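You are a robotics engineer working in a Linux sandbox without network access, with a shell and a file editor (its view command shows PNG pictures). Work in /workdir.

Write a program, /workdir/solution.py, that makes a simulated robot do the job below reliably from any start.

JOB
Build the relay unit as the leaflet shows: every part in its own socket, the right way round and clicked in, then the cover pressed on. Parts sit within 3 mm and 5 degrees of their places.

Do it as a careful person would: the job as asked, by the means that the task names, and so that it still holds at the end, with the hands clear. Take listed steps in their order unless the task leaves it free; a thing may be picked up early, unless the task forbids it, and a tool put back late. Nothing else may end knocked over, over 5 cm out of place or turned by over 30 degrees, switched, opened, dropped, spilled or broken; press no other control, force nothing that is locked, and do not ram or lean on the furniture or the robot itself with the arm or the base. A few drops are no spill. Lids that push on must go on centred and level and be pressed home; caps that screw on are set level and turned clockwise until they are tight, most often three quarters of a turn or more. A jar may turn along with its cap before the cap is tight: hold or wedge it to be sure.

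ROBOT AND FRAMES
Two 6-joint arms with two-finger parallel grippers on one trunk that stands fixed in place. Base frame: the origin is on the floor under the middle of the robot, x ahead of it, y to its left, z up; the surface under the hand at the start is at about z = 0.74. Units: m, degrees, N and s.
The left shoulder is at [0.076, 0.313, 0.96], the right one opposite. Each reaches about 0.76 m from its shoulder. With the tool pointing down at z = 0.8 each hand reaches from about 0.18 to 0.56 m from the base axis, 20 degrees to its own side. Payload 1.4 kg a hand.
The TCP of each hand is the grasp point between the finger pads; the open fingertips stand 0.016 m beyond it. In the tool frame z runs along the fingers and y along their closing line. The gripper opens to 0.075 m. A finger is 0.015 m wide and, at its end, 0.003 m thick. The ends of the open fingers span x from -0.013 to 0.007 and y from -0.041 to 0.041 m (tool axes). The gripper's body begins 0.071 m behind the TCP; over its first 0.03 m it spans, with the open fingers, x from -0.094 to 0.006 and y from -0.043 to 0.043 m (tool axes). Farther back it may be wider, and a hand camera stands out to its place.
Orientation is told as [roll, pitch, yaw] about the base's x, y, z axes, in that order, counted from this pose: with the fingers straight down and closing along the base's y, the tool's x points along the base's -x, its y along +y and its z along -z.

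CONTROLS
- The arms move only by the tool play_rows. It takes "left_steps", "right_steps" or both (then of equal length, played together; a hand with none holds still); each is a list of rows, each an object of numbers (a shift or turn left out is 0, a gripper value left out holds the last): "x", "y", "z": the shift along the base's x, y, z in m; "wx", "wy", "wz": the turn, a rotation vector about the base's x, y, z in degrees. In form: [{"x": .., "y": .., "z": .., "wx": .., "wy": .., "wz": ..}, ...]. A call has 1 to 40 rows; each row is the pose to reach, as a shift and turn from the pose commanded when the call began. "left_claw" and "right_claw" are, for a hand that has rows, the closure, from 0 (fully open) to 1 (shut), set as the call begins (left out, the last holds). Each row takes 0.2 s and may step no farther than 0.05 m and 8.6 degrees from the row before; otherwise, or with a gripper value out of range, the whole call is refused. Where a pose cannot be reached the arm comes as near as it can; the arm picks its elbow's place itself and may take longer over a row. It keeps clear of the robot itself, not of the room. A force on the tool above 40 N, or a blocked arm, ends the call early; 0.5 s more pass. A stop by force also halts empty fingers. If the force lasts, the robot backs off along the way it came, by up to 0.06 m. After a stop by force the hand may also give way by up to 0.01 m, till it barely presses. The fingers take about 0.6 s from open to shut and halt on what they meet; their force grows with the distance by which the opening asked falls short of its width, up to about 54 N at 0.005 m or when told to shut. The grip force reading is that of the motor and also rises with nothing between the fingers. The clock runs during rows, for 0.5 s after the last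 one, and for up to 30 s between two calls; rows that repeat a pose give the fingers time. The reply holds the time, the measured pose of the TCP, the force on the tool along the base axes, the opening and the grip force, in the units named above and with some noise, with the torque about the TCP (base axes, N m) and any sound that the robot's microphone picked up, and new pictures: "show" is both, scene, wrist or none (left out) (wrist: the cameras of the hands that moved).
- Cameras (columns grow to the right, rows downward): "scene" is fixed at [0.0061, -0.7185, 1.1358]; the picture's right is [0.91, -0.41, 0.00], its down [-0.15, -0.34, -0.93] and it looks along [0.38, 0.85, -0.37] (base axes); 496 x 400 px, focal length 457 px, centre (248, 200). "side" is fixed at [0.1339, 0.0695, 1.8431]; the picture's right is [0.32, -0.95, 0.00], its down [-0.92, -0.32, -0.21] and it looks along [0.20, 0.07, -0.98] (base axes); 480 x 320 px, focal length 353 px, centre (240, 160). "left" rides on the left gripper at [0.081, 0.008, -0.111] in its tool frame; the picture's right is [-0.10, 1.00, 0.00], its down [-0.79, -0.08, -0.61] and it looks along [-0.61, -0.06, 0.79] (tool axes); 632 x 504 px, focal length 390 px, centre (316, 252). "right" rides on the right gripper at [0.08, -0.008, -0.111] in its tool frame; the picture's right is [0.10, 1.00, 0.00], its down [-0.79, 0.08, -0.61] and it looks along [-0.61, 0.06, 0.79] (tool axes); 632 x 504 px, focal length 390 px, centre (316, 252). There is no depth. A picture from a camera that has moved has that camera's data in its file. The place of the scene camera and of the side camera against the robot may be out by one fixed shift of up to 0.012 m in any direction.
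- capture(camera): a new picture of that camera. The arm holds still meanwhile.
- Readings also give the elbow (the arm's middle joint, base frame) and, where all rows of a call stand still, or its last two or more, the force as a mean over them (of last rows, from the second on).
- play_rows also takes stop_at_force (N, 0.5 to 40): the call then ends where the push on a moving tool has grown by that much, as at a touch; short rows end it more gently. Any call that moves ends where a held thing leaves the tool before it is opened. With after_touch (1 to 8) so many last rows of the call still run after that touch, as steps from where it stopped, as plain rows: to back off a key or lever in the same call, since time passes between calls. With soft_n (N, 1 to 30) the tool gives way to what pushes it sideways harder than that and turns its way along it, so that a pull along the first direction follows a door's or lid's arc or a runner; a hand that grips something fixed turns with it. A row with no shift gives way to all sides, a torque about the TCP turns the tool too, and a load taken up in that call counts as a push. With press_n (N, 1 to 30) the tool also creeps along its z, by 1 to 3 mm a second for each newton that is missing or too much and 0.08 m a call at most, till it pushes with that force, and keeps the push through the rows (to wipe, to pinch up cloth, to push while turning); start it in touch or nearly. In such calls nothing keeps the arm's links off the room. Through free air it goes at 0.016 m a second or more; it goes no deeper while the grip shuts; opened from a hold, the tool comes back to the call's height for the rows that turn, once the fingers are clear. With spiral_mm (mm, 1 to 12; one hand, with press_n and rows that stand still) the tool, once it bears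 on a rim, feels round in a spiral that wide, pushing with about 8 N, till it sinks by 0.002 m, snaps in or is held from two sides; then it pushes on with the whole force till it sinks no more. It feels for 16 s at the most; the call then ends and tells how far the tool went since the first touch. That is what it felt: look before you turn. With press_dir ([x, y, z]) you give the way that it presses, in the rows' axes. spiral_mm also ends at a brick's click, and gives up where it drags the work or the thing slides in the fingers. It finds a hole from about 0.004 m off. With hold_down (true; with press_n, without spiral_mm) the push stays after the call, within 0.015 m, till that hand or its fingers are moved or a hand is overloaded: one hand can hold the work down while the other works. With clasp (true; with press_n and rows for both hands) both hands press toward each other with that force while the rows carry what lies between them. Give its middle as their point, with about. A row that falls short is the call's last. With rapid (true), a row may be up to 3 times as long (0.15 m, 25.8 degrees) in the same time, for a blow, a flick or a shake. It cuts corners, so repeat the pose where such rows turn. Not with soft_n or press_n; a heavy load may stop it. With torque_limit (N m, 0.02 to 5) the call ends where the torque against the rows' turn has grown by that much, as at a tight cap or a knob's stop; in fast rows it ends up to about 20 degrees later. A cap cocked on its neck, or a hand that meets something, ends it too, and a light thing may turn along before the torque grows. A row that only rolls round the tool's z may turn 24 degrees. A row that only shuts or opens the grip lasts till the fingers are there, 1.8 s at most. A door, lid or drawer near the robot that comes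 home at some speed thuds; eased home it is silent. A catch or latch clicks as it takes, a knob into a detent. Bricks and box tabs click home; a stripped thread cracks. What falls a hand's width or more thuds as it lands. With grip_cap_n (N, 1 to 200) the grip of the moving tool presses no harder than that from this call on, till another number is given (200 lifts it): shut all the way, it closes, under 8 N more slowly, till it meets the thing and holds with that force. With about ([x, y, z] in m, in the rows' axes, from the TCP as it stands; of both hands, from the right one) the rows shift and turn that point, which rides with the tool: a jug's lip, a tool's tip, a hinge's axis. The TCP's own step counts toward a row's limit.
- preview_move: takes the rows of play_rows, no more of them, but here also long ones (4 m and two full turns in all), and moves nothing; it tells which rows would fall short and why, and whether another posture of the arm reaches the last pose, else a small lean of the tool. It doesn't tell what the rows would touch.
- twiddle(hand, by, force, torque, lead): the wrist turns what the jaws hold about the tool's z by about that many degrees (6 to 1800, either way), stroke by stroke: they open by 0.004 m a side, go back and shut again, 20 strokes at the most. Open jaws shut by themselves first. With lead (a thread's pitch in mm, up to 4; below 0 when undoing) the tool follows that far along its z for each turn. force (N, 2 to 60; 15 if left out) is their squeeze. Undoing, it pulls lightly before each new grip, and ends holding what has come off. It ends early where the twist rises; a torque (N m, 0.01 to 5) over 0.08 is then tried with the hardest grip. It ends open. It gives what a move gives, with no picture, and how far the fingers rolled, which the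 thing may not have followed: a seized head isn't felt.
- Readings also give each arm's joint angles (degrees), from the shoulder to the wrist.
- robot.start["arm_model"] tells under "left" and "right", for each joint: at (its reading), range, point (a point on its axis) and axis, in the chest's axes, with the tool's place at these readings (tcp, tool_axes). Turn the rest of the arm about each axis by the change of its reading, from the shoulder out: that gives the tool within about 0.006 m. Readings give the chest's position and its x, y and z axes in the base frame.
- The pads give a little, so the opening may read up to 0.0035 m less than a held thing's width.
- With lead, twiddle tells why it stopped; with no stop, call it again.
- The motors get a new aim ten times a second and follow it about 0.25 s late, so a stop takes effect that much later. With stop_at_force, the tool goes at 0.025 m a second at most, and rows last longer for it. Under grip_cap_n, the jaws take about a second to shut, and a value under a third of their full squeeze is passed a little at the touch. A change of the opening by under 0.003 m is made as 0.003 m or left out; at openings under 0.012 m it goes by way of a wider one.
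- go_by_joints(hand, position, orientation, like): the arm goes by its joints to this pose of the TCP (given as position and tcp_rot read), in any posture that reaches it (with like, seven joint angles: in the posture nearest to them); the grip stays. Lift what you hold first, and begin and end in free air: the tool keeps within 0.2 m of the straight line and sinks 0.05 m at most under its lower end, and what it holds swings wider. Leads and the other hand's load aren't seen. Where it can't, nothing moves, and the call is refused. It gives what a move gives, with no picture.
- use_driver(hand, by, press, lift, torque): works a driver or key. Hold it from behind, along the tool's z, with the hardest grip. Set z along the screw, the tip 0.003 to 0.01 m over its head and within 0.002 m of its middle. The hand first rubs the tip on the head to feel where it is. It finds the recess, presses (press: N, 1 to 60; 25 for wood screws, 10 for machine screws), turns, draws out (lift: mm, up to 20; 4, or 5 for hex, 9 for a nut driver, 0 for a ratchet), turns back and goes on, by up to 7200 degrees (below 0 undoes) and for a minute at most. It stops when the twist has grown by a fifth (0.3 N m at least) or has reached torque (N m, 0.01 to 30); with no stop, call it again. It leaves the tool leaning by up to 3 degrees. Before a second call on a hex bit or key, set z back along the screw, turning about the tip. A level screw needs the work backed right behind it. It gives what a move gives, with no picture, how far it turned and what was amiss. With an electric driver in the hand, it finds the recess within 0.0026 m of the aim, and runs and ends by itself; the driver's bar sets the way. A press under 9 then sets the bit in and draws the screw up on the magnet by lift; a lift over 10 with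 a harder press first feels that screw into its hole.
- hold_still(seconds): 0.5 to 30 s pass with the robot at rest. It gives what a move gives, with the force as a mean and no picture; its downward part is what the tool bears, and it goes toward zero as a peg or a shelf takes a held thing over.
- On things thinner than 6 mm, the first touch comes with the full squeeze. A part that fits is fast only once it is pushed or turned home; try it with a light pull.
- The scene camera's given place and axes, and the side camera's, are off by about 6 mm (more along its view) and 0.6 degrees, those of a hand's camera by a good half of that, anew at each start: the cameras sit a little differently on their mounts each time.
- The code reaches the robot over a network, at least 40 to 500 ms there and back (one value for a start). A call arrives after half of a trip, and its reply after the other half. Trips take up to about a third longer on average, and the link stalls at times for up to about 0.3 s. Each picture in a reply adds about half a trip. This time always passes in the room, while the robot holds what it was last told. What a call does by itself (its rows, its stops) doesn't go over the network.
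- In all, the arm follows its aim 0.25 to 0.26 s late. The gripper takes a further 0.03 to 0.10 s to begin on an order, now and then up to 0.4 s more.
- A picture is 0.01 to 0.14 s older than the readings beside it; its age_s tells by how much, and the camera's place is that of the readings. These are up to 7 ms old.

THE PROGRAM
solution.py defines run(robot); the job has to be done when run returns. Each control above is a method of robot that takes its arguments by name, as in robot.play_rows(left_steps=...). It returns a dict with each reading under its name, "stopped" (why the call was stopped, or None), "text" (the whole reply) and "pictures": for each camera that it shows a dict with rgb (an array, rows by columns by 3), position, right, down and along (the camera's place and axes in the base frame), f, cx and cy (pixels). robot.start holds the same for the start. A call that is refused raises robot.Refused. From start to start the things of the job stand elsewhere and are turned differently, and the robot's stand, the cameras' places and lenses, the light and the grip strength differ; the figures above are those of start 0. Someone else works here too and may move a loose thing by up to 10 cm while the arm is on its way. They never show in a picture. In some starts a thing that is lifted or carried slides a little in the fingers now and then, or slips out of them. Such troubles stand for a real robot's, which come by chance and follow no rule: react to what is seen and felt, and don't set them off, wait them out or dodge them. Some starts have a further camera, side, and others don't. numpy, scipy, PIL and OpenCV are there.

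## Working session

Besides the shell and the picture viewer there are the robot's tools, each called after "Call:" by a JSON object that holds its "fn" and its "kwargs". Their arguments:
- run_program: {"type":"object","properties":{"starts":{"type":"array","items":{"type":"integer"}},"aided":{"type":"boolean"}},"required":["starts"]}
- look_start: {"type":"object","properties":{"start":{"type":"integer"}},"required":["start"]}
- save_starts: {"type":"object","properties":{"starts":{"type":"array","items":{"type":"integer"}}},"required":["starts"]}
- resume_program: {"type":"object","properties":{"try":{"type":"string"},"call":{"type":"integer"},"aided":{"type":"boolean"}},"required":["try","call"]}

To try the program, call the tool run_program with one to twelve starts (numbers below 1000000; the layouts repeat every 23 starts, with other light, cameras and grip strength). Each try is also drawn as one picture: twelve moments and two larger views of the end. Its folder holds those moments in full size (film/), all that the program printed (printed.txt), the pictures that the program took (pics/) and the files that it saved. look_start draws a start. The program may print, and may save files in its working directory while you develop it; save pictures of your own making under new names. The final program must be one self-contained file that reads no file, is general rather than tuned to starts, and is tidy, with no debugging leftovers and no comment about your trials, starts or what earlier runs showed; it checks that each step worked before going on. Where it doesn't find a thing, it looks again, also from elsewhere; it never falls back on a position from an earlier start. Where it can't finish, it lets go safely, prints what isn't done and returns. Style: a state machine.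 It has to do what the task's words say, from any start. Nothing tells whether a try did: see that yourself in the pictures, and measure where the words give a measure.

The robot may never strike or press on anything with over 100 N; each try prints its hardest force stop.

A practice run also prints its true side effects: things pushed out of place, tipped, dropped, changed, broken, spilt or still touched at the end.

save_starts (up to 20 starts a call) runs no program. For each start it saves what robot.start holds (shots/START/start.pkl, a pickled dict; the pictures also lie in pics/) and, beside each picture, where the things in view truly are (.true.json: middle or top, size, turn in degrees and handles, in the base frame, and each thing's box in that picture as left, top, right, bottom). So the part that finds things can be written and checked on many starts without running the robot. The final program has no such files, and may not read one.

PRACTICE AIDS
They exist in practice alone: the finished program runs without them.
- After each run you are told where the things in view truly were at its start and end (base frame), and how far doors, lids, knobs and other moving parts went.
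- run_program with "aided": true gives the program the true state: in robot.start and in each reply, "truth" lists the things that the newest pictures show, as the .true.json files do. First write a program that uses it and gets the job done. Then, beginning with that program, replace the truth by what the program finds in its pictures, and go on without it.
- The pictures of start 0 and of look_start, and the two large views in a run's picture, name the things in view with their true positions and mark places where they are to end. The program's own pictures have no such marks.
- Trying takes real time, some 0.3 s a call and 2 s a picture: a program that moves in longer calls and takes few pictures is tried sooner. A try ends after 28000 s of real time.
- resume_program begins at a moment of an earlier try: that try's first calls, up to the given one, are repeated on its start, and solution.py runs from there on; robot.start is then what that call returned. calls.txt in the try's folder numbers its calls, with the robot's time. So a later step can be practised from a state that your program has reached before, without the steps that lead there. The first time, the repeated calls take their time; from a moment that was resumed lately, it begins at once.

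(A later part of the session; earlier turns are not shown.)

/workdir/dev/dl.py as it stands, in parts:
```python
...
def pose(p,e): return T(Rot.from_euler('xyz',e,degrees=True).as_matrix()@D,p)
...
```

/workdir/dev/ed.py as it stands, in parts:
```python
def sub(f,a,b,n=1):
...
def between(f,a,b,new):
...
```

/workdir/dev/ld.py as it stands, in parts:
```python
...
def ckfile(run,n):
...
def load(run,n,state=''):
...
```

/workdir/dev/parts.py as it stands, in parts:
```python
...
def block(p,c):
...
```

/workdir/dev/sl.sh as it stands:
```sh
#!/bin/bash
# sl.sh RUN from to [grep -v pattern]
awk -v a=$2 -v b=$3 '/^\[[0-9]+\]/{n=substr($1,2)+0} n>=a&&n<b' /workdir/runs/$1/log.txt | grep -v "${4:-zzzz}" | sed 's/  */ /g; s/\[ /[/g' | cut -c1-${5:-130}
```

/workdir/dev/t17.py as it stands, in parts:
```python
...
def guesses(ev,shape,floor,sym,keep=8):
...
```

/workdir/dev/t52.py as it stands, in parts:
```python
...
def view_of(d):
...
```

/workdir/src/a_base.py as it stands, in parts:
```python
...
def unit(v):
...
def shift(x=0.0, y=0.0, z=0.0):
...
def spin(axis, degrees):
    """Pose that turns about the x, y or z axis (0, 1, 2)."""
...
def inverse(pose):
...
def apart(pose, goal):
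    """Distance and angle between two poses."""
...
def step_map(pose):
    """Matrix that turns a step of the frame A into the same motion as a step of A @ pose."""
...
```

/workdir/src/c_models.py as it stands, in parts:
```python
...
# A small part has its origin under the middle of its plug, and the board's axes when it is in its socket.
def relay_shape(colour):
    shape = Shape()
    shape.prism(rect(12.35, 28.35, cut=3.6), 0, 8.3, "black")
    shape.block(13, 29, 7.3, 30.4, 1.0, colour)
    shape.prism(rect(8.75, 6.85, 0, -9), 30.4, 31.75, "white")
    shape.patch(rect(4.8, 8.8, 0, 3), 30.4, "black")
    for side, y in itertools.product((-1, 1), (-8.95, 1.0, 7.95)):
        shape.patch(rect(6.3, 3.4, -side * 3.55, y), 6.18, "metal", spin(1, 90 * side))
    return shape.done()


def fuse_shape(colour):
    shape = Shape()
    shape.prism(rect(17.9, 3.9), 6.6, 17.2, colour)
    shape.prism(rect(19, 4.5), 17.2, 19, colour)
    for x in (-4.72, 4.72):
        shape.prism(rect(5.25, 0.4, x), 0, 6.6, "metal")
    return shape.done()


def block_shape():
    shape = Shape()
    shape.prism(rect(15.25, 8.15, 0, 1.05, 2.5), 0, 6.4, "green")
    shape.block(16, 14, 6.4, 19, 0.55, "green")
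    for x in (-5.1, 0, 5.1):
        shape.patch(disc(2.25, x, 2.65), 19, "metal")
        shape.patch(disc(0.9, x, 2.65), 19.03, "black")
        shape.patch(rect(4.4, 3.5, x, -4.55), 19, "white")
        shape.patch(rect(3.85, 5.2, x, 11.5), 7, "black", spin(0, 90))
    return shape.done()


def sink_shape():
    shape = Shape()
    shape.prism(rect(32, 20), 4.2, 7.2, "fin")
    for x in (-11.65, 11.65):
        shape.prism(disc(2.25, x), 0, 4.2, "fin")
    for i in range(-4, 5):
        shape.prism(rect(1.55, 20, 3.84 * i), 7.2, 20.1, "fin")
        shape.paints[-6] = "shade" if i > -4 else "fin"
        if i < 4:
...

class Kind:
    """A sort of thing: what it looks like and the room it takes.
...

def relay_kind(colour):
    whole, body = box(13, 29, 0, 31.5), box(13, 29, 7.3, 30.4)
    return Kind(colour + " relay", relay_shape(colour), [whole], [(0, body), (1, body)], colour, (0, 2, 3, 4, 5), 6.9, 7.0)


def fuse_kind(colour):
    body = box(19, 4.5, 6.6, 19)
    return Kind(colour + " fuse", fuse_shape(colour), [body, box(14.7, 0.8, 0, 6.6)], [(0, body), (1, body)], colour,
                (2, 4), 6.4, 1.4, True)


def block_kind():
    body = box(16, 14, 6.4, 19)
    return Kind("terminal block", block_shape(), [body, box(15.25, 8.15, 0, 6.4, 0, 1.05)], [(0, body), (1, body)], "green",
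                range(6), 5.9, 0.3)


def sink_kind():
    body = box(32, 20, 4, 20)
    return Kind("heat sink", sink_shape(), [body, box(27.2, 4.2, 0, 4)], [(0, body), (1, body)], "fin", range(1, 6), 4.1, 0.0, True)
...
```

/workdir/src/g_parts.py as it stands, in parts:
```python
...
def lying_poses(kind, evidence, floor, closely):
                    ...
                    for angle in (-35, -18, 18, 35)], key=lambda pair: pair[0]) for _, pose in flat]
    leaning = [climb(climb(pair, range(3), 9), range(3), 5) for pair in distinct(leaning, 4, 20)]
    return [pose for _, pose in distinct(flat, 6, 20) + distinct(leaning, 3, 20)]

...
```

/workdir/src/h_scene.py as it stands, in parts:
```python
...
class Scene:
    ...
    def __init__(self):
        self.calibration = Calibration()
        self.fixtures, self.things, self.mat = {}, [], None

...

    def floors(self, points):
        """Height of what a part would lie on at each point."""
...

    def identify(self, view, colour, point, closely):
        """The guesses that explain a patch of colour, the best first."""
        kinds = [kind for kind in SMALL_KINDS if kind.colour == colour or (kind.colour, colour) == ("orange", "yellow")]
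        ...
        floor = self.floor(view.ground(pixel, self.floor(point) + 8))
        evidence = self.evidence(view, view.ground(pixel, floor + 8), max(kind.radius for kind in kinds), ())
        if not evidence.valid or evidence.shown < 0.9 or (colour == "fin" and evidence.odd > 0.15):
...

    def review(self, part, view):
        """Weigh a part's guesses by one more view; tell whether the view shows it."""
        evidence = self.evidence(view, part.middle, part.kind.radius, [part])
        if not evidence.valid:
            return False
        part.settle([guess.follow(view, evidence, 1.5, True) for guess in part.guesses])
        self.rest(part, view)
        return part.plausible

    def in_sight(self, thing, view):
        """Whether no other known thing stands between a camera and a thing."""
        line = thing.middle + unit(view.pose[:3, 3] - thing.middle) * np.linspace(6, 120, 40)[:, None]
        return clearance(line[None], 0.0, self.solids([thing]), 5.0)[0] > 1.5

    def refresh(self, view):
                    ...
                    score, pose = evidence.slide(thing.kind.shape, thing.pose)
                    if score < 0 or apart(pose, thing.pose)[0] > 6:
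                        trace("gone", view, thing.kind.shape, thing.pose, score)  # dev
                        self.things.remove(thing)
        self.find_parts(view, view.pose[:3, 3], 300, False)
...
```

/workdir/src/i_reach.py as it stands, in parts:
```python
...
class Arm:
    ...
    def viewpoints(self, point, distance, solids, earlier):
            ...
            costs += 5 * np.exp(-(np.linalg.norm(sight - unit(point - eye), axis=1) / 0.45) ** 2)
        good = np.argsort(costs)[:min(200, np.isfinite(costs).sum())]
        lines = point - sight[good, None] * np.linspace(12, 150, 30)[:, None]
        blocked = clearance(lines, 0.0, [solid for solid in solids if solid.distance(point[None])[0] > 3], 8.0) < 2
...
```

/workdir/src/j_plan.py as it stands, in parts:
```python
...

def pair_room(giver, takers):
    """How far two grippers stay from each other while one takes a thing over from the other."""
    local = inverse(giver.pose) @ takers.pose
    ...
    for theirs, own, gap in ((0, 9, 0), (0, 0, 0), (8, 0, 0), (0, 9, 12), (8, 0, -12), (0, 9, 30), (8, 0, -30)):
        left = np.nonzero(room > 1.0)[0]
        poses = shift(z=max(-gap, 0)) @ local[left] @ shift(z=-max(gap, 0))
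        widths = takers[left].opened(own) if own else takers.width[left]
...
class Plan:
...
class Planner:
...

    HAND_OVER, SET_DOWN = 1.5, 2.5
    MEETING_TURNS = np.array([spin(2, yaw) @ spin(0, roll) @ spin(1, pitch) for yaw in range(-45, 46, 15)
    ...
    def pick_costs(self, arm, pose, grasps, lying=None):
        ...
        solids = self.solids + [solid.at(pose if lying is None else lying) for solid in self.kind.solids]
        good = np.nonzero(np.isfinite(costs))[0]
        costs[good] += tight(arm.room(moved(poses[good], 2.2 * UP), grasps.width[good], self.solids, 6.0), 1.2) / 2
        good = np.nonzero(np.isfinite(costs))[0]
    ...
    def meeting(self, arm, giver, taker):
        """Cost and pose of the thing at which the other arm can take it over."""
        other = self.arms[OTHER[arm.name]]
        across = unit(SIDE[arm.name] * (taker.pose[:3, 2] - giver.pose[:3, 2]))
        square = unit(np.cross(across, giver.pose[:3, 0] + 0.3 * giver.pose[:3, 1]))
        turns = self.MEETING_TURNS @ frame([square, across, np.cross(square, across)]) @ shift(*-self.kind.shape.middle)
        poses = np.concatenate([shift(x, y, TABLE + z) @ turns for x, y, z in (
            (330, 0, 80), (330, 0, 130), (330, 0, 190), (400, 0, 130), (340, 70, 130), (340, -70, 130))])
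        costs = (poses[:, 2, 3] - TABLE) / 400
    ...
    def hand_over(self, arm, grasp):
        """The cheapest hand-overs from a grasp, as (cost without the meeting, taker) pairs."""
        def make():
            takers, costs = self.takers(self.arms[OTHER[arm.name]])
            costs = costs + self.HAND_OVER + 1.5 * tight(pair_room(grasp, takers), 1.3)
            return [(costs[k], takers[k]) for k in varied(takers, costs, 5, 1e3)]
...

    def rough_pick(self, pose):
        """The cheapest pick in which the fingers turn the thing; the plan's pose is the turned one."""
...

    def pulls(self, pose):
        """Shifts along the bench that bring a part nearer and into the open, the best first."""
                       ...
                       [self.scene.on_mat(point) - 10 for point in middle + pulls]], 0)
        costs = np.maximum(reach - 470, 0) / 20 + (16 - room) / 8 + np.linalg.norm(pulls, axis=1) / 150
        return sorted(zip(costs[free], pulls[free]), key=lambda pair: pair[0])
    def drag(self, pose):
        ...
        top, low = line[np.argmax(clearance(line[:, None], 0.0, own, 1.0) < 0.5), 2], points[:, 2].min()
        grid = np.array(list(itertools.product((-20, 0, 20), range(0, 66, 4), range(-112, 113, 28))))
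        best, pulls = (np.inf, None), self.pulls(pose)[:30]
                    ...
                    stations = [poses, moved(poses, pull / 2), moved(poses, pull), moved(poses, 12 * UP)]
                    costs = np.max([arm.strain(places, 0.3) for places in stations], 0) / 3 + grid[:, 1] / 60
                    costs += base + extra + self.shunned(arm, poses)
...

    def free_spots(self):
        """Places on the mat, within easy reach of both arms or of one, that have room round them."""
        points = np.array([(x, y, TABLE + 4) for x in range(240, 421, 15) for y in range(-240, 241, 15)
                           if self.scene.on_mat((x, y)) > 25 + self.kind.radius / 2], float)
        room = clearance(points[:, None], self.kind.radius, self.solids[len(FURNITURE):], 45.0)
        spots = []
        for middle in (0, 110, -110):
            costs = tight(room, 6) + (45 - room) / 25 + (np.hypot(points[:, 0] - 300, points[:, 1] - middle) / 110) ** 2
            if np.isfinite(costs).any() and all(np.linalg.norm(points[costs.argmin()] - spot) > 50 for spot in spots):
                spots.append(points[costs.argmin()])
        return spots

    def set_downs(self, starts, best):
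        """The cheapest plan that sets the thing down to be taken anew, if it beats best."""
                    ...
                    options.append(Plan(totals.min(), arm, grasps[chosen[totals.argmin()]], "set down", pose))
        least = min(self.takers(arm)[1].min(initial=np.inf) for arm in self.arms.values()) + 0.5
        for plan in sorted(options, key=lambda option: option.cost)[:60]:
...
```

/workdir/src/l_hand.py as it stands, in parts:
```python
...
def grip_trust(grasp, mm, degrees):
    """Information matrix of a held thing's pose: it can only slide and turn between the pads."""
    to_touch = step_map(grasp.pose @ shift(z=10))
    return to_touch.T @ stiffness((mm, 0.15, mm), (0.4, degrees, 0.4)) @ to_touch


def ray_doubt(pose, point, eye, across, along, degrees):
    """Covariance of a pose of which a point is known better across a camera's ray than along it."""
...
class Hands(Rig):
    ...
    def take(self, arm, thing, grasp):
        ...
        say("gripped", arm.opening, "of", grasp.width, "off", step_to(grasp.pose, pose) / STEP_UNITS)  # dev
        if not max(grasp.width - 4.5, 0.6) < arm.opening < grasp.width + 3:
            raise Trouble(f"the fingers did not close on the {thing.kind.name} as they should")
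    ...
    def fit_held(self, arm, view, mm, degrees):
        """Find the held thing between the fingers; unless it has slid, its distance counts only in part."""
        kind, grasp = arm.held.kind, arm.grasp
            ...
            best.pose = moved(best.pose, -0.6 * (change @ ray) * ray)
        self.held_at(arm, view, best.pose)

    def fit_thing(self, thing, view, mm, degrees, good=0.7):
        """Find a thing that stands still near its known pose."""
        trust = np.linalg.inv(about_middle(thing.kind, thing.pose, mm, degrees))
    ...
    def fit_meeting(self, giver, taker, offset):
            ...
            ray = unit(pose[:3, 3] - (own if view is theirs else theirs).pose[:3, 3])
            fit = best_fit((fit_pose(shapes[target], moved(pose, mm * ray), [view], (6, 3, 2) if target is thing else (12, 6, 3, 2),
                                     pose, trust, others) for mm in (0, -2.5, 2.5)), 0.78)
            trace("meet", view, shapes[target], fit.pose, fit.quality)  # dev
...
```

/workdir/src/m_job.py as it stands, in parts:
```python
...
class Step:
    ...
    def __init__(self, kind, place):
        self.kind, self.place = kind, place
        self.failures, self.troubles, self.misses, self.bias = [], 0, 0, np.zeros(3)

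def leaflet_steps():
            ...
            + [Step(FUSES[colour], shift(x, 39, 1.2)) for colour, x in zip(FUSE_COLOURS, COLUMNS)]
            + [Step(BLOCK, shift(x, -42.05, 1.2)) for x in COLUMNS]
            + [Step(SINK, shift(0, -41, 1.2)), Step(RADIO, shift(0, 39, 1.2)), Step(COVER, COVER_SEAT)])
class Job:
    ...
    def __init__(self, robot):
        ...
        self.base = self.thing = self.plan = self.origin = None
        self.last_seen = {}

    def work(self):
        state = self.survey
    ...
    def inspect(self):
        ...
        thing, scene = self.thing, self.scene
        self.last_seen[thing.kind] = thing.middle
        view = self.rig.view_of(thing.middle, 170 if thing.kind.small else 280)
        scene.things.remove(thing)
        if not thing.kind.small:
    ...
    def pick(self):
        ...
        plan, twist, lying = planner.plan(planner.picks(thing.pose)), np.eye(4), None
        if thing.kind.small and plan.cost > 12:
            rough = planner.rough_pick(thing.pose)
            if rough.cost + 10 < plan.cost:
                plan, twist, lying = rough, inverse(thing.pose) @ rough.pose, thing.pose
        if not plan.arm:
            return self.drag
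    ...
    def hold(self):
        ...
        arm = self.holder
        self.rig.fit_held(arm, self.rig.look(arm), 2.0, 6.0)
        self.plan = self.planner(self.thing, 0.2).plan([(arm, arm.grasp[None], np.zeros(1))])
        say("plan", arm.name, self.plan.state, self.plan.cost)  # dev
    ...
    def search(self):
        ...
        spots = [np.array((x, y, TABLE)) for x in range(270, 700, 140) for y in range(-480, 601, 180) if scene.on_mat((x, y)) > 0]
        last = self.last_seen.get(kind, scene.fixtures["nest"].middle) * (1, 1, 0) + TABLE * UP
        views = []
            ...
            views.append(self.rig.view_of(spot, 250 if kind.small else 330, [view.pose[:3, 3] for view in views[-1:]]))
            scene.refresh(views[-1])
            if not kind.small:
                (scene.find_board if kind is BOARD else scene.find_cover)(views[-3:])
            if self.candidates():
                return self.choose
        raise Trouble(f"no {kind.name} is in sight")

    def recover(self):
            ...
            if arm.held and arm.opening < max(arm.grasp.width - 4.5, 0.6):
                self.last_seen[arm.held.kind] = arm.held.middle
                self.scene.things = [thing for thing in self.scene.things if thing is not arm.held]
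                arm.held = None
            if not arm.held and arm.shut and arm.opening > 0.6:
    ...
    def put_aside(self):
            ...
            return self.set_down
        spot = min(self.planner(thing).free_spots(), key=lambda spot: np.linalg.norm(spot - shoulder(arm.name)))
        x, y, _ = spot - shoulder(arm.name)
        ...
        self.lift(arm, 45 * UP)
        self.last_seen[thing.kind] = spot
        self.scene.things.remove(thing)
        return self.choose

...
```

View /workdir/view/a.png

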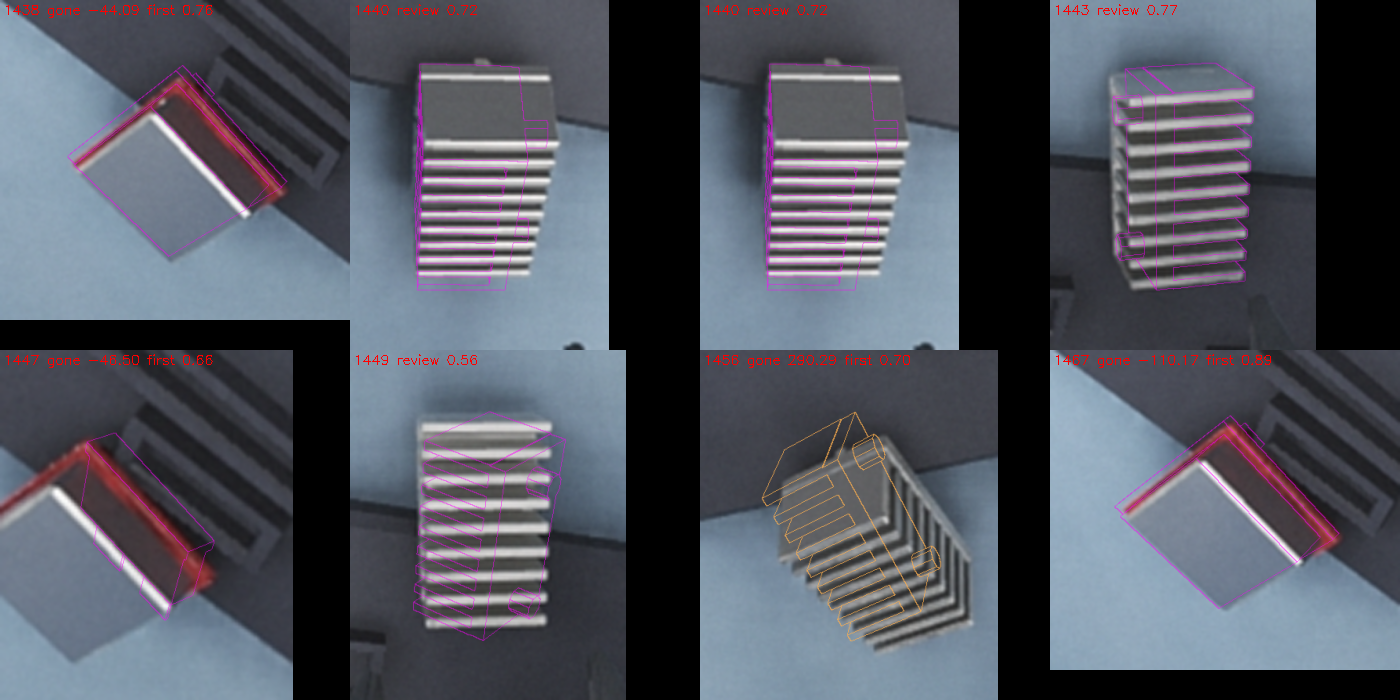

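```bash
cd /workdir/dev; grep -l "true.json" *.py | xargs ls -t | head -5; cat ed.py; f=$(grep -l "rough_pick" *.py | xargs ls -t | head -1); echo $f; cat $f | head -50
```

```text
t38.py
t19.py
def sub(f,a,b,n=1):
    f='/workdir/src/'+f; s=open(f).read(); assert s.count(a)>=1,(f,a); open(f,'w').write(s.replace(a,b) if n==0 else s.replace(a,b,n))
def between(f,a,b,new):
    f='/workdir/src/'+f; s=open(f).read(); i=s.index(a); j=s.index(b,i) if b else len(s); open(f,'w').write(s[:i]+new+s[j:])
t39.py
from ld import *
import ev
for run,ns in (('023_start0',(78,251,307,314)),('023_start1',(308,314,320,325)),('023_start12',(442,448,452))):
  T,L=ck.undump(f'/workdir/runs/{run}/trace.pkl')
  for n in ns:
    j=load(run,n,'pick'); t=j.thing; v,_=ev.view_at(run,n,[x for x in T if x[1]==n][0][2],T,L); j.scene.rest(t,v); P=j.planner(t); t0=time.time(); st=P.picks(t.pose); p=P.plan(st); t1=time.time(); r=P.rough_pick(t.pose); t2=time.time(); d=P.drag(t.pose)
    print(run[4:],n,t.kind.name,'r',[round(np.linalg.norm((t.middle-shoulder(h))[:2])) for h in SIDE],'low %.1f'%(carry(t.pose,t.kind.skin)[:,2].min()-TABLE),[(a.name[0],len(c),c.min().round(1)) for a,g,c in st],p.state,round(p.cost,1),'| rough %.1f %.0f'%(r.cost,apart(r.pose,t.pose)[1]) if r.arm else None,'| drag',d and (round(180-slant(d[1])),d[2]),np.diff([t0,t1,t2,time.time()]))
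```

```bash
cd /workdir/dev; cat t38.py | head -60; ls ../shots | tr '\n' ' '
```

```text
import json,glob,numpy as np
for s in range(23):
    T={}
    for f in glob.glob(f'shots/{s}/pics/*.true.json'):
        j=json.load(open(f)); j=j if isinstance(j,list) else j.get('things',j)
        for t in j: T[t['name']]=t
    out=[]
    for n,t in T.items():
        c=t.get('centre') or t.get('middle') or t.get('top')
        if max(t['size'])>.05: continue
        r=min(np.hypot(c[0]-.06,c[1]-y) for y in(.3,-.3))*1000
        out.append((r,n,c))
    out.sort(reverse=True)
    print(s,len(out),' | '.join(f'{n[:9]} {r:.0f} ({c[0]*1000:.0f},{c[1]*1000:.0f})' for r,n,c in out[:3] if r>600))
0 1 10 11 12 13 14 15 16 17 18 19 2 20 21 22 23 24 25 26 27 28 29 3 30 31 32 33 34 35 36 37 38 39 4 5 6 7 8 9 
```

```bash
cd /workdir/dev; cat > e1.py <<'E'
from ed import *
M='c_models.py'
between(M,'def relay_shape','class Kind','''def relay_shape(colour):
    shape = Shape()
    shape.prism(rect(12.45, 28.6, cut=3.6), 0, 8.4, "black")
    shape.block(13.1, 29.25, 7.35, 30.65, 1.0, colour)
    shape.prism(rect(8.8, 6.9, 0, -9.1), 30.65, 32, "white")
    shape.patch(rect(4.85, 8.9, 0, 3), 30.65, "black")
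    for side, y in itertools.product((-1, 1), (-9.0, 1.0, 8.0)):
        shape.patch(rect(6.35, 3.4, -side * 3.6, y), 6.23, "metal", spin(1, 90 * side))
    return shape.done()


def fuse_shape(colour):
    shape = Shape()
    shape.prism(rect(18.0, 4.5), 6.55, 17.5, colour)
    shape.prism(rect(18.8, 5.1), 17.5, 18.9, colour)
    for x in (-4.7, 4.7):
        shape.prism(rect(5.1, 0.7, x), 0, 6.55, "metal")
    return shape.done()


def block_shape():
    shape = Shape()
    shape.prism(rect(15.0, 8.0, 0, 1.0, 2.45), 0, 6.3, "green")
    shape.block(15.7, 13.7, 6.3, 18.6, 0.55, "green")
    for x in (-5, 0, 5):
        shape.patch(disc(2.2, x, 2.6), 18.6, "metal")
        shape.patch(disc(0.9, x, 2.6), 18.63, "black")
        shape.patch(rect(4.3, 3.45, x, -4.45), 18.6, "white")
        shape.patch(rect(3.8, 5.1, x, 11.25), 6.85, "black", spin(0, 90))
    return shape.done()


def sink_shape():
    shape = Shape()
    shape.prism(rect(31.7, 19.8), 4.15, 7.1, "fin")
    for x in (-11.5, 11.5):
        shape.prism(disc(2.2, x), 0, 4.15, "fin")
    for i in range(-4, 5):
        shape.prism(rect(1.53, 19.8, 3.8 * i), 7.1, 19.9, "fin")
        shape.paints[-6] = "shade" if i > -4 else "fin"
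        if i < 4:
            shape.paints[-4] = "shade"
            shape.patch(rect(2.27, 19.8, 3.8 * i + 1.9), 7.1, "shade")
    return shape.done()


def radio_shape():
    shape = Shape()
    shape.prism(rect(27.6, 3.9, 0, -6.95), 0, 5, "black")
    shape.prism(rect(15.75, 3.9, -4, 6.95), 0, 5, "black")
    shape.prism(rect(35.75, 21.85), 5, 6.85, "red")
    shape.prism(rect(24.3, 19.15, -3.8), 6.85, 14.3, "metal")
    for y in range(-8, 9, 4):
        shape.patch(rect(6.25, 1.7, 13.45, y), 6.85, "gold")
    return shape.done()


''')
between(M,'def relay_kind','def sink_kind','''def relay_kind(colour):
    whole, body = box(13.1, 29.3, 0, 32), box(13.1, 29.3, 7.35, 30.65)
    grips = [(0, body), (1, body), (2, box(12.4, 24, 0, 32, 0, -2))]
    return Kind(colour + " relay", relay_shape(colour), [whole], grips, colour, (0, 2, 3, 4, 5), 6.9, 7.0)


def fuse_kind(colour):
    body = box(18.8, 4.8, 6.55, 18.9)
    grips = [(0, body), (1, body), (2, box(14.5, 3.4, 0, 18.9))]
    return Kind(colour + " fuse", fuse_shape(colour), [body, box(14.5, 0.8, 0, 6.55)], grips, colour, (2, 4), 6.4, 1.4, True)


def block_kind():
    body, plug = box(15.7, 13.7, 6.3, 18.7), box(15, 8, 0, 6.3, 0, 1)
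    grips = [(0, body), (1, body), (2, box(15, 8, 0, 18.7, 0, 1))]
    return Kind("terminal block", block_shape(), [body, plug], grips, "green", range(6), 5.9, 0.3)


''')
sub('m_job.py','shift(x, -42.05, 1.2)','shift(x, -42, 1.2)')
E
python e1.py; python - <<'E'
from ld import *
for k in SMALL_KINDS[1:3]+SMALL_KINDS[-3:]:
    t=time.time(); g=grasps_of(k); print(k.name,np.bincount(g.grip),round(time.time()-t,1))
E
```

```text
blue relay [2924 1472 1668] 0.2
red fuse [ 328 1240  316] 0.0
terminal block [ 816 1028  520] 0.0
heat sink [1568 2120] 0.1
radio module [ 74 101 268 408   4] 0.1
```

```bash
cd /workdir/dev; ./sl.sh 032_start2 505 522 zzz | head -20; python - <<'E'
from ld import *
j=load('032_start2',519,'inspect') if ckfile('032_start2',519) and any('inspect' in f for f in ckfile('032_start2',519)) else load('032_start2',519)
rig=j.rig; p=j.thing.middle; print(p,[ (a.name,a.tool[:3,3],a.angles(a.tool),a.opening) for a in j.arms.values()])
for arm in j.arms.values():
    poses,costs=arm.viewpoints(p,170,FURNITURE+j.scene.solids(),())
    print(arm.name,np.sort(costs)[:4])
    g=poses[np.argmin(costs)]; print(g[:3,3],arm.angles(g))
    for c in arm.courses(arm.tool,g)[:3]:
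        q=c(np.linspace(0,1,13)); print([arm.room(q,arm.opening,[s],30).round() for s in FURNITURE[1:]][0],arm.room_to(rig.other(arm),q).min())
print(LOW_LIMIT,HIGH_LIMIT)
E
```

```text
[514] 412s choose blue fuse
[514] 412s inspect blue fuse
 first 363.90 0.89 [0. 1. -0.] [243.2 -188.9 742.3]
[517] 419s pick blue fuse
[517] 420s drag blue fuse
TROUBLE 517 drag there is no way to take the blue fuse
[517] 428s recover blue fuse
[519] 431s choose blue fuse
[519] 431s inspect blue fuse
TROUBLE 519 inspect no hand can see the spot
[519] 431s recover blue fuse
[519] 431s choose blue fuse
[519] 431s inspect blue fuse
TROUBLE 519 inspect no hand can see the spot
[519] 431s recover blue fuse
[519] 431s choose blue fuse
[519] 431s inspect blue fuse
TROUBLE 519 inspect no hand can see the spot
[519] 431s recover blue fuse
[519] 431s choose blue fuse
[ 243.3 -188.9  742.3] [('left', array([ 272.7, -165.8,  862.6]), array([-60.3,  58.4,  45.9,  64.5, -17.1,   5.8]), 13.0), ('right', array([ 280.6, -428.9,  950.6]), array([-29.5,   7.3, 104.6,  70.3,  -1.7,   0. ]), 0.0)]
left [inf inf inf inf]
[ 226.8 -196.7  791.9] [-75.3  58.9  61.6  44.2   6.   24.2]
[ 27  26  23  18  12   6   0  -5 -11 -20 -29 -38 -45] 82.40774536132812
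[ 27  26  23  18  12   7   2  -2  -7 -16 -27 -37 -45] 78.885009765625
[ 27  23  18  12   7   2  -2  -7 -13 -21 -28 -39 -45] 82.54838562011719
right [inf inf inf inf]
[ 260.  -171.8  787.4] [ 37.1  14.2 138.1  22.8  -7.5   5. ]
[ 30  30  30  30  30  30  22   7  -2 -12 -25 -38 -37] -91.66833803612542
[ 30  30  30  30  30  30  30  30  22   7 -10 -34 -37] -79.751008218615
[ 30  30  30  30  30  30  30  30  22   7 -10 -34 -37] -78.41739483177284
[-148.  -88.    2.  -88.  -88. -118.] [148. 118. 175.  88.  88. 118.]
```

```bash
cd /workdir/dev; cat > e2.py <<'E'
from ed import *
# viewpoints
sub('i_reach.py','good = np.argsort(costs)[:min(200, np.isfinite(costs).sum())]\n        lines','good = np.nonzero(np.isfinite(costs))[0]\n        lines')
# thin grips
sub('l_hand.py','''    """Information matrix of a held thing's pose: it can only slide and turn between the pads."""
    to_touch = step_map(grasp.pose @ shift(z=10))
    return to_touch.T @ stiffness((mm, 0.15, mm), (0.4, degrees, 0.4)) @ to_touch''','''    """Information matrix of a held thing's pose: it can only slide and turn between the pads.

    A thin thing is seen edge on, which does not show its turn; that is left as it was.
    """
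    to_touch = step_map(grasp.pose @ shift(z=10))
    return to_touch.T @ stiffness((mm, 0.15, mm), (0.4, degrees if grasp.width > 8 else 0.05, 0.4)) @ to_touch''')
sub('l_hand.py','''            fit = best_fit((fit_pose(shapes[target], moved(pose, mm * ray), [view], (6, 3, 2) if target is thing else (12, 6, 3, 2),
                                     pose, trust, others) for mm in (0, -2.5, 2.5)), 0.78)''','''            offsets, reaches = [0 * ray, -2.5 * ray, 2.5 * ray], (12, 6, 3, 2)
            if target is thing:
                offsets, reaches = offsets + [mm * axis for axis in view.pose[:3, :2].T for mm in (-5, 5)], reaches[1:]
            fit = best_fit((fit_pose(shapes[target], moved(pose, by), [view], reaches, pose, trust, others) for by in offsets), 0.78)''')
sub('l_hand.py','''        self.held_at(arm, view, best.pose)

    def fit_thing''','''        self.held_at(arm, view, best.pose)
        return best.quality

    def fit_thing''')
sub('l_hand.py','''"""Find the held thing between the fingers; unless it has slid, its distance counts only in part."""''','''"""Find the held thing between the fingers and tell how well; unless it has slid, its distance counts only in part."""''')
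sub('l_hand.py','grasp.width + 3:','grasp.width + 4.5:')
# planner
P='j_plan.py'
sub(P,'def pair_room(giver, takers):\n    """How far two grippers stay from each other while one takes a thing over from the other."""','def pair_room(giver, takers, least):\n    """How far two grippers stay from each other while one takes a thing over, if that is more than least."""')
sub(P,'np.nonzero(room > 1.0)[0]\n        poses','np.nonzero(room >= least)[0]\n        poses')
sub(P,'''            takers, costs = self.takers(self.arms[OTHER[arm.name]])
            costs = costs + self.HAND_OVER + 1.5 * tight(pair_room(grasp, takers), 1.3)''','''            other = self.arms[OTHER[arm.name]]
            takers, costs = self.takers(other)
            own, theirs = (unit((poses @ inverse(hand.mount))[..., :3, 3] - self.kind.shape.middle)
                           for hand, poses in ((arm, grasp.pose), (other, takers.pose)))
            room = pair_room(grasp, takers, 1.3 * self.care)
            costs = costs + self.HAND_OVER + 1.5 * tight(room, 1.3, self.care) + 2 * (theirs @ own) ** 4''')
sub(P,'''"""The cheapest hand-overs from a grasp, as (cost without the meeting, taker) pairs."""''','''"""The cheapest hand-overs from a grasp, as (cost without the meeting, taker) pairs; the cameras' rays should cross."""''')
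between(P,'    def rough_pick','    def pulls','''    def least_cost(self):
        return min(self.takers(arm)[1].min(initial=np.inf) for arm in self.arms.values())

    def rough_pick(self, pose):
        """The cheapest pick that only serves to move the thing; the fingers may turn it, into the plan's pose."""
        best, level = Plan(), levelled(self.kind, pose, range(6))
        for degrees in (0, 10, -10, 20, -20, 30, -30):
            square = turned(self.kind, level, spin(2, degrees)[:3, :3])
            for arm, grasps, costs in self.picks(square, pose):
                axes = np.array([axis for axis, _ in self.kind.grips])[grasps.grip]
                slope = np.degrees(np.arcsin(np.abs(pose[2, axes])))
                costs = costs + (degrees / 12) ** 2 + (slope / 12) ** 2 + self.least_cost() + self.DETOUR
                best = min(best, Plan(costs.min(), arm, grasps[costs.argmin()], "move", square), key=lambda plan: plan.cost)
        return best

''')
sub(P,'HAND_OVER, SET_DOWN = 1.5, 2.5','HAND_OVER, SET_DOWN, DETOUR = 1.5, 2.5, 9.0')
sub(P,'least = min(self.takers(arm)[1].min(initial=np.inf) for arm in self.arms.values()) + 0.5','least = self.least_cost() + 0.5')
sub(P,'costs = np.maximum(reach - 470, 0) / 20 +','costs = (np.maximum(reach - 470, 0) + np.maximum(310 - middle[0] - pulls[:, 0], 0)) / 20 +')
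sub(P,' / 20 + (16 - room) / 8 + np.linalg.norm(pulls, axis=1) / 150',' / 20\n        costs += (16 - room) / 8 + np.linalg.norm(pulls, axis=1) / 150')
sub(P,'range(0, 66, 4), range(-112','range(-24, 66, 4), range(-112')
sub(P,'grid[:, 1] / 60','np.abs(grid[:, 1]) / 60')
between(P,'    def free_spots','    def set_downs','''    def free_spots(self):
        """Places on the mat, within easy reach of both arms or of one, that have room round them."""
        points = np.array([(x, y, TABLE + 4) for x in range(280, 461, 15) for y in range(-330, 331, 15)
                           if self.scene.on_mat((x, y)) > 25 + self.kind.radius / 2], float)
        room = clearance(points[:, None], self.kind.radius, self.solids[len(FURNITURE):], 45.0)
        spots = []
        for x, y in ((310, 0), (350, 130), (350, -130)):
            costs = tight(room, 6) + (45 - room) / 25 + (np.hypot(points[:, 0] - x, points[:, 1] - y) / 110) ** 2
            if np.isfinite(costs).any() and all(np.linalg.norm(points[costs.argmin()] - spot) > 50 for spot in spots):
                spots.append(points[costs.argmin()])
        return spots

''')
# scene
S='h_scene.py'
sub(S,'self.fixtures, self.things, self.mat = {}, [], None','self.fixtures, self.things, self.last_seen, self.mat = {}, [], {}, None')
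sub(S,'''    def floors(self, points):''','''    def forget(self, thing):
        self.last_seen[thing.kind] = thing.middle
        self.things = [other for other in self.things if other is not thing]

    def floors(self, points):''')
sub(S,'if score < 0 or apart','if score < -150 or apart')
sub(S,'''                        self.things.remove(thing)''','''                        self.forget(thing)''')
sub(S,'def identify(self, view, colour, point, closely):\n        """The guesses that explain a patch of colour, the best first."""','def identify(self, view, colour, point, closely, but=()):\n        """The guesses that may explain a patch of colour."""')
sub(S,'max(kind.radius for kind in kinds), ())','max(kind.radius for kind in kinds), but)')
between(S,'    def review','    def in_sight','''    def review(self, part, view):
        """Weigh a part's guesses by one more view, along with new ones if they fit it badly."""
        evidence = self.evidence(view, part.middle, part.kind.radius, [part])
        if evidence.valid:
            earlier, middle = part.guesses[0].score, part.middle
            part.settle([guess.follow(view, evidence, 1.5, True) for guess in part.guesses])
            if part.guesses[0].quality < 0.8:
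                fresh = self.identify(view, part.kind.colour, middle, True, [part])
                for guess in fresh:
                    guess.score += earlier - 60
                part.settle(part.guesses + fresh)
            self.rest(part, view)

''')
sub('g_parts.py','distinct(leaning, 4, 20)]','distinct(leaning, 6, 20)]')
sub('g_parts.py','distinct(leaning, 3, 20)]','distinct(leaning, 5, 20)]')
# job
J='m_job.py'
sub(J,'\n        self.last_seen = {}\n','\n')
sub(J,'''        self.last_seen[thing.kind] = thing.middle
        view = self.rig.view_of(thing.middle, 170 if thing.kind.small else 280)
        scene.things.remove(thing)''','''        view = self.rig.view_of(thing.middle, 170 if thing.kind.small else 280)
        scene.forget(thing)''')
sub(J,'''        if thing.kind.small and plan.cost > 12:
            rough = planner.rough_pick(thing.pose)
            if rough.cost + 10 < plan.cost:
                plan, twist, lying = rough, inverse(thing.pose) @ rough.pose, thing.pose
''','''        excess = plan.cost - 10 * self.step.detours
        if thing.kind.small and excess > planner.least_cost() + planner.DETOUR:
            rough = planner.rough_pick(thing.pose)
            if rough.cost < excess:
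                plan, twist, lying = rough, inverse(thing.pose) @ rough.pose, thing.pose
                self.step.detours += 1
''')
sub(J,'self.failures, self.troubles, self.misses, self.bias = [], 0, 0, np.zeros(3)','self.failures, self.bias = [], np.zeros(3)\n        self.troubles = self.misses = self.detours = 0')
sub(J,'''        self.rig.fit_held(arm, self.rig.look(arm), 2.0, 6.0)
        self.plan''','''        quality = self.rig.fit_held(arm, self.rig.look(arm), 2.0, 6.0)
        if self.thing.kind.small and (quality < 0.55 or arm.opening > arm.grasp.width + 0.7):
            return self.put_aside
        self.plan''')
sub(J,'last = self.last_seen.get(','last = scene.last_seen.get(')
sub(J,'''            scene.refresh(views[-1])
            if not kind.small:
                (scene.find_board if kind is BOARD else scene.find_cover)(views[-3:])
''','''            scene.refresh(views[-1])
            if kind.small:
                scene.find_parts(views[-1], spot, 110, True)
            else:
                (scene.find_board if kind is BOARD else scene.find_cover)(views[-3:])
''')
sub(J,'''                self.last_seen[arm.held.kind] = arm.held.middle
                self.scene.things = [thing for thing in self.scene.things if thing is not arm.held]
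''','''                self.scene.forget(arm.held)
''')
sub(J,'''        self.last_seen[thing.kind] = spot
        self.scene.things.remove(thing)
''','''        self.scene.forget(thing)
''')
sub(J,'key=lambda spot: np.linalg.norm(spot - shoulder(arm.name)))','key=lambda spot: abs(np.linalg.norm(spot - shoulder(arm.name)) - 440))')
E
python e2.py; cat > t56.py <<'E'
from ld import *
for run,ns in (('032_start2',(448,517)),('032_start3',(322,688,703,722,737,989)),('032_start7',None)):
  if ns is None: ns=sorted(int(f.split('/')[-1].split('_')[0]) for f in glob.glob(f'/workdir/runs/{run}/ck/*_pick.pkl')); ns=[n for n in ns if 400<n<800][::2]
  for n in ns:
    try: j=load(run,n,'pick')
    except IndexError: print('none',n); continue
    t=j.thing; P=j.planner(t); t0=time.time(); st=P.picks(t.pose); p=P.plan(st); t1=time.time(); r=P.rough_pick(t.pose); t2=time.time(); d=P.drag(t.pose)
    print(run[4:],n,t.kind.name,t.middle.round(),[(a.name[0],len(c),float(c.min().round(1))) for a,g,c in st],p.state,round(p.cost,1),p.grasp and p.grasp.grip,'least %.1f'%P.least_cost(),'| rough %.1f %.0f'%(r.cost,apart(r.pose,t.pose)[1]) if r.arm else None,'| drag',d and (round(180-slant(d[1])),d[2]),np.diff([t0,t1,t2,time.time()]),[s[:2].astype(int).tolist() for s in P.free_spots()])
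E
python t56.py
```

```text
none 448
start2 517 blue fuse [ 243. -189.  742.] [] None inf None least 0.6 | rough 12.5 10 | drag (16, array([ 65.1, -54.6,   0. ])) [0.1 0.1 6. ] [[295, 75], [370, -240]]
start3 322 red fuse [352. -18. 747.] [('l', 26, 1.2), ('r', 16, 1.2)] hand over 9.8 2 least 0.6 | rough 11.2 33 | drag (0, array([-37.6,  13.7,   0. ])) [1.6 0.1 0.4] [[280, 0], [280, 120], [400, -60]]
start3 688 green fuse [ 662. -166.  742.] [] None inf None least 0.8 | rough 19.5 20 | drag (32, array([-40.,   0.,   0.])) [0.1 0.1 0.4] [[280, 0], [280, 120], [400, -60]]
start3 703 green fuse [ 625. -169.  742.] [('r', 4, 4.1)] set down 14.7 2 least 0.8 | rough 13.9 0 | drag (24, array([-12. ,  20.8,   0. ])) [0.7 0.1 1.1] [[280, 0], [280, 120], [400, -60]]
start3 722 green fuse [ 642. -180.  742.] [('r', 4, 4.5)] set down 15.1 2 least 0.8 | rough 14.3 0 | drag (28, array([-24.,   0.,   0.])) [0.7 0.1 0.6] [[280, 0], [280, 120], [400, -60]]
start3 737 green fuse [ 620. -180.  742.] [('r', 4, 4.3)] set down 14.9 2 least 0.8 | rough 14.1 0 | drag (32, array([-12. , -20.8,   0. ])) [0.7 0.1 1. ] [[280, 0], [280, 120], [400, -60]]
start3 989 terminal block [579.  74. 747.] [('l', 20, 2.0)] hand over 10.1 2 least 0.5 | rough 11.5 0 | drag (16, array([-30.,  52.,   0.])) [1.6 0.1 0.1] [[280, 0], [280, 135], [400, -60]]
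start7 410 yellow fuse [634.  29. 742.] [] None inf None least 3.1 None | drag (32, array([14.8, 83.7,  0. ])) [0.  0.1 2.1] [[340, 30], [385, -120]]
start7 442 yellow fuse [650. 114. 742.] [] None inf None least 3.1 None | drag (32, array([-4.2, 23.6,  0. ])) [0.  0.1 0.3] [[340, 30], [385, -120]]
start7 471 yellow fuse [649. 138. 742.] [] None inf None least 3.1 | rough 20.4 20 | drag (32, array([12. , 20.8,  0. ])) [0.  0.1 0.8] [[340, 30], [385, -120]]
start7 500 yellow fuse [664. 176. 742.] [] None inf None least 3.1 None | drag (40, array([-12. ,  20.8,   0. ])) [0.  0.1 0.3] [[340, 30], [385, -120]]
start7 547 yellow fuse [450. -62. 742.] [('l', 25, 2.6), ('r', 54, 1.5)] hand over 8.7 0 least 3.1 | rough 13.6 0 | drag (0, array([ -4.2, -23.6,   0. ])) [1.2 0.1 0.4] [[340, 30], [385, -120]]
start7 643 blue fuse [ 785. -285.  742.] [] None inf None least 5.0 None | drag (48, array([-103.4,  -37.6,    0. ])) [0.  0.1 0.8] [[340, 30], [385, -120]]
start7 679 blue fuse [ 747. -290.  742.] [] None inf None least 5.0 None | drag (52, array([-103.4,  -37.6,    0. ])) [0.  0.1 0.4] [[340, 30], [385, -120]]
start7 716 blue fuse [ 399. -118.  742.] [('l', 7, 3.4), ('r', 49, 1.5)] hand over 13.0 0 least 5.0 | rough 15.5 0 | drag (0, array([-22.6,   8.2,   0. ])) [1.4 0.1 0.6] [[340, 30], [385, -120]]
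start7 765 blue fuse [346.  29. 742.] [('l', 30, 1.6), ('r', 30, 1.6)] hand over 13.1 0 least 5.0 | rough 15.5 0 | drag (0, array([ 4.2, 23.6,  0. ])) [1.7 0.1 1. ] [[340, 30], [385, -120]]
```

```bash
cd /workdir; cat solution.py; rm -rf runs/02[0-9]*/pics runs/01*/pics; df -h . | tail -1
```

```text
import sys; sys.path.insert(0,'/workdir/dev')
import devrun
def run(robot): devrun.run(robot,limit=1800)
/dev/vda        252G  4.4G   77G   6% /
```

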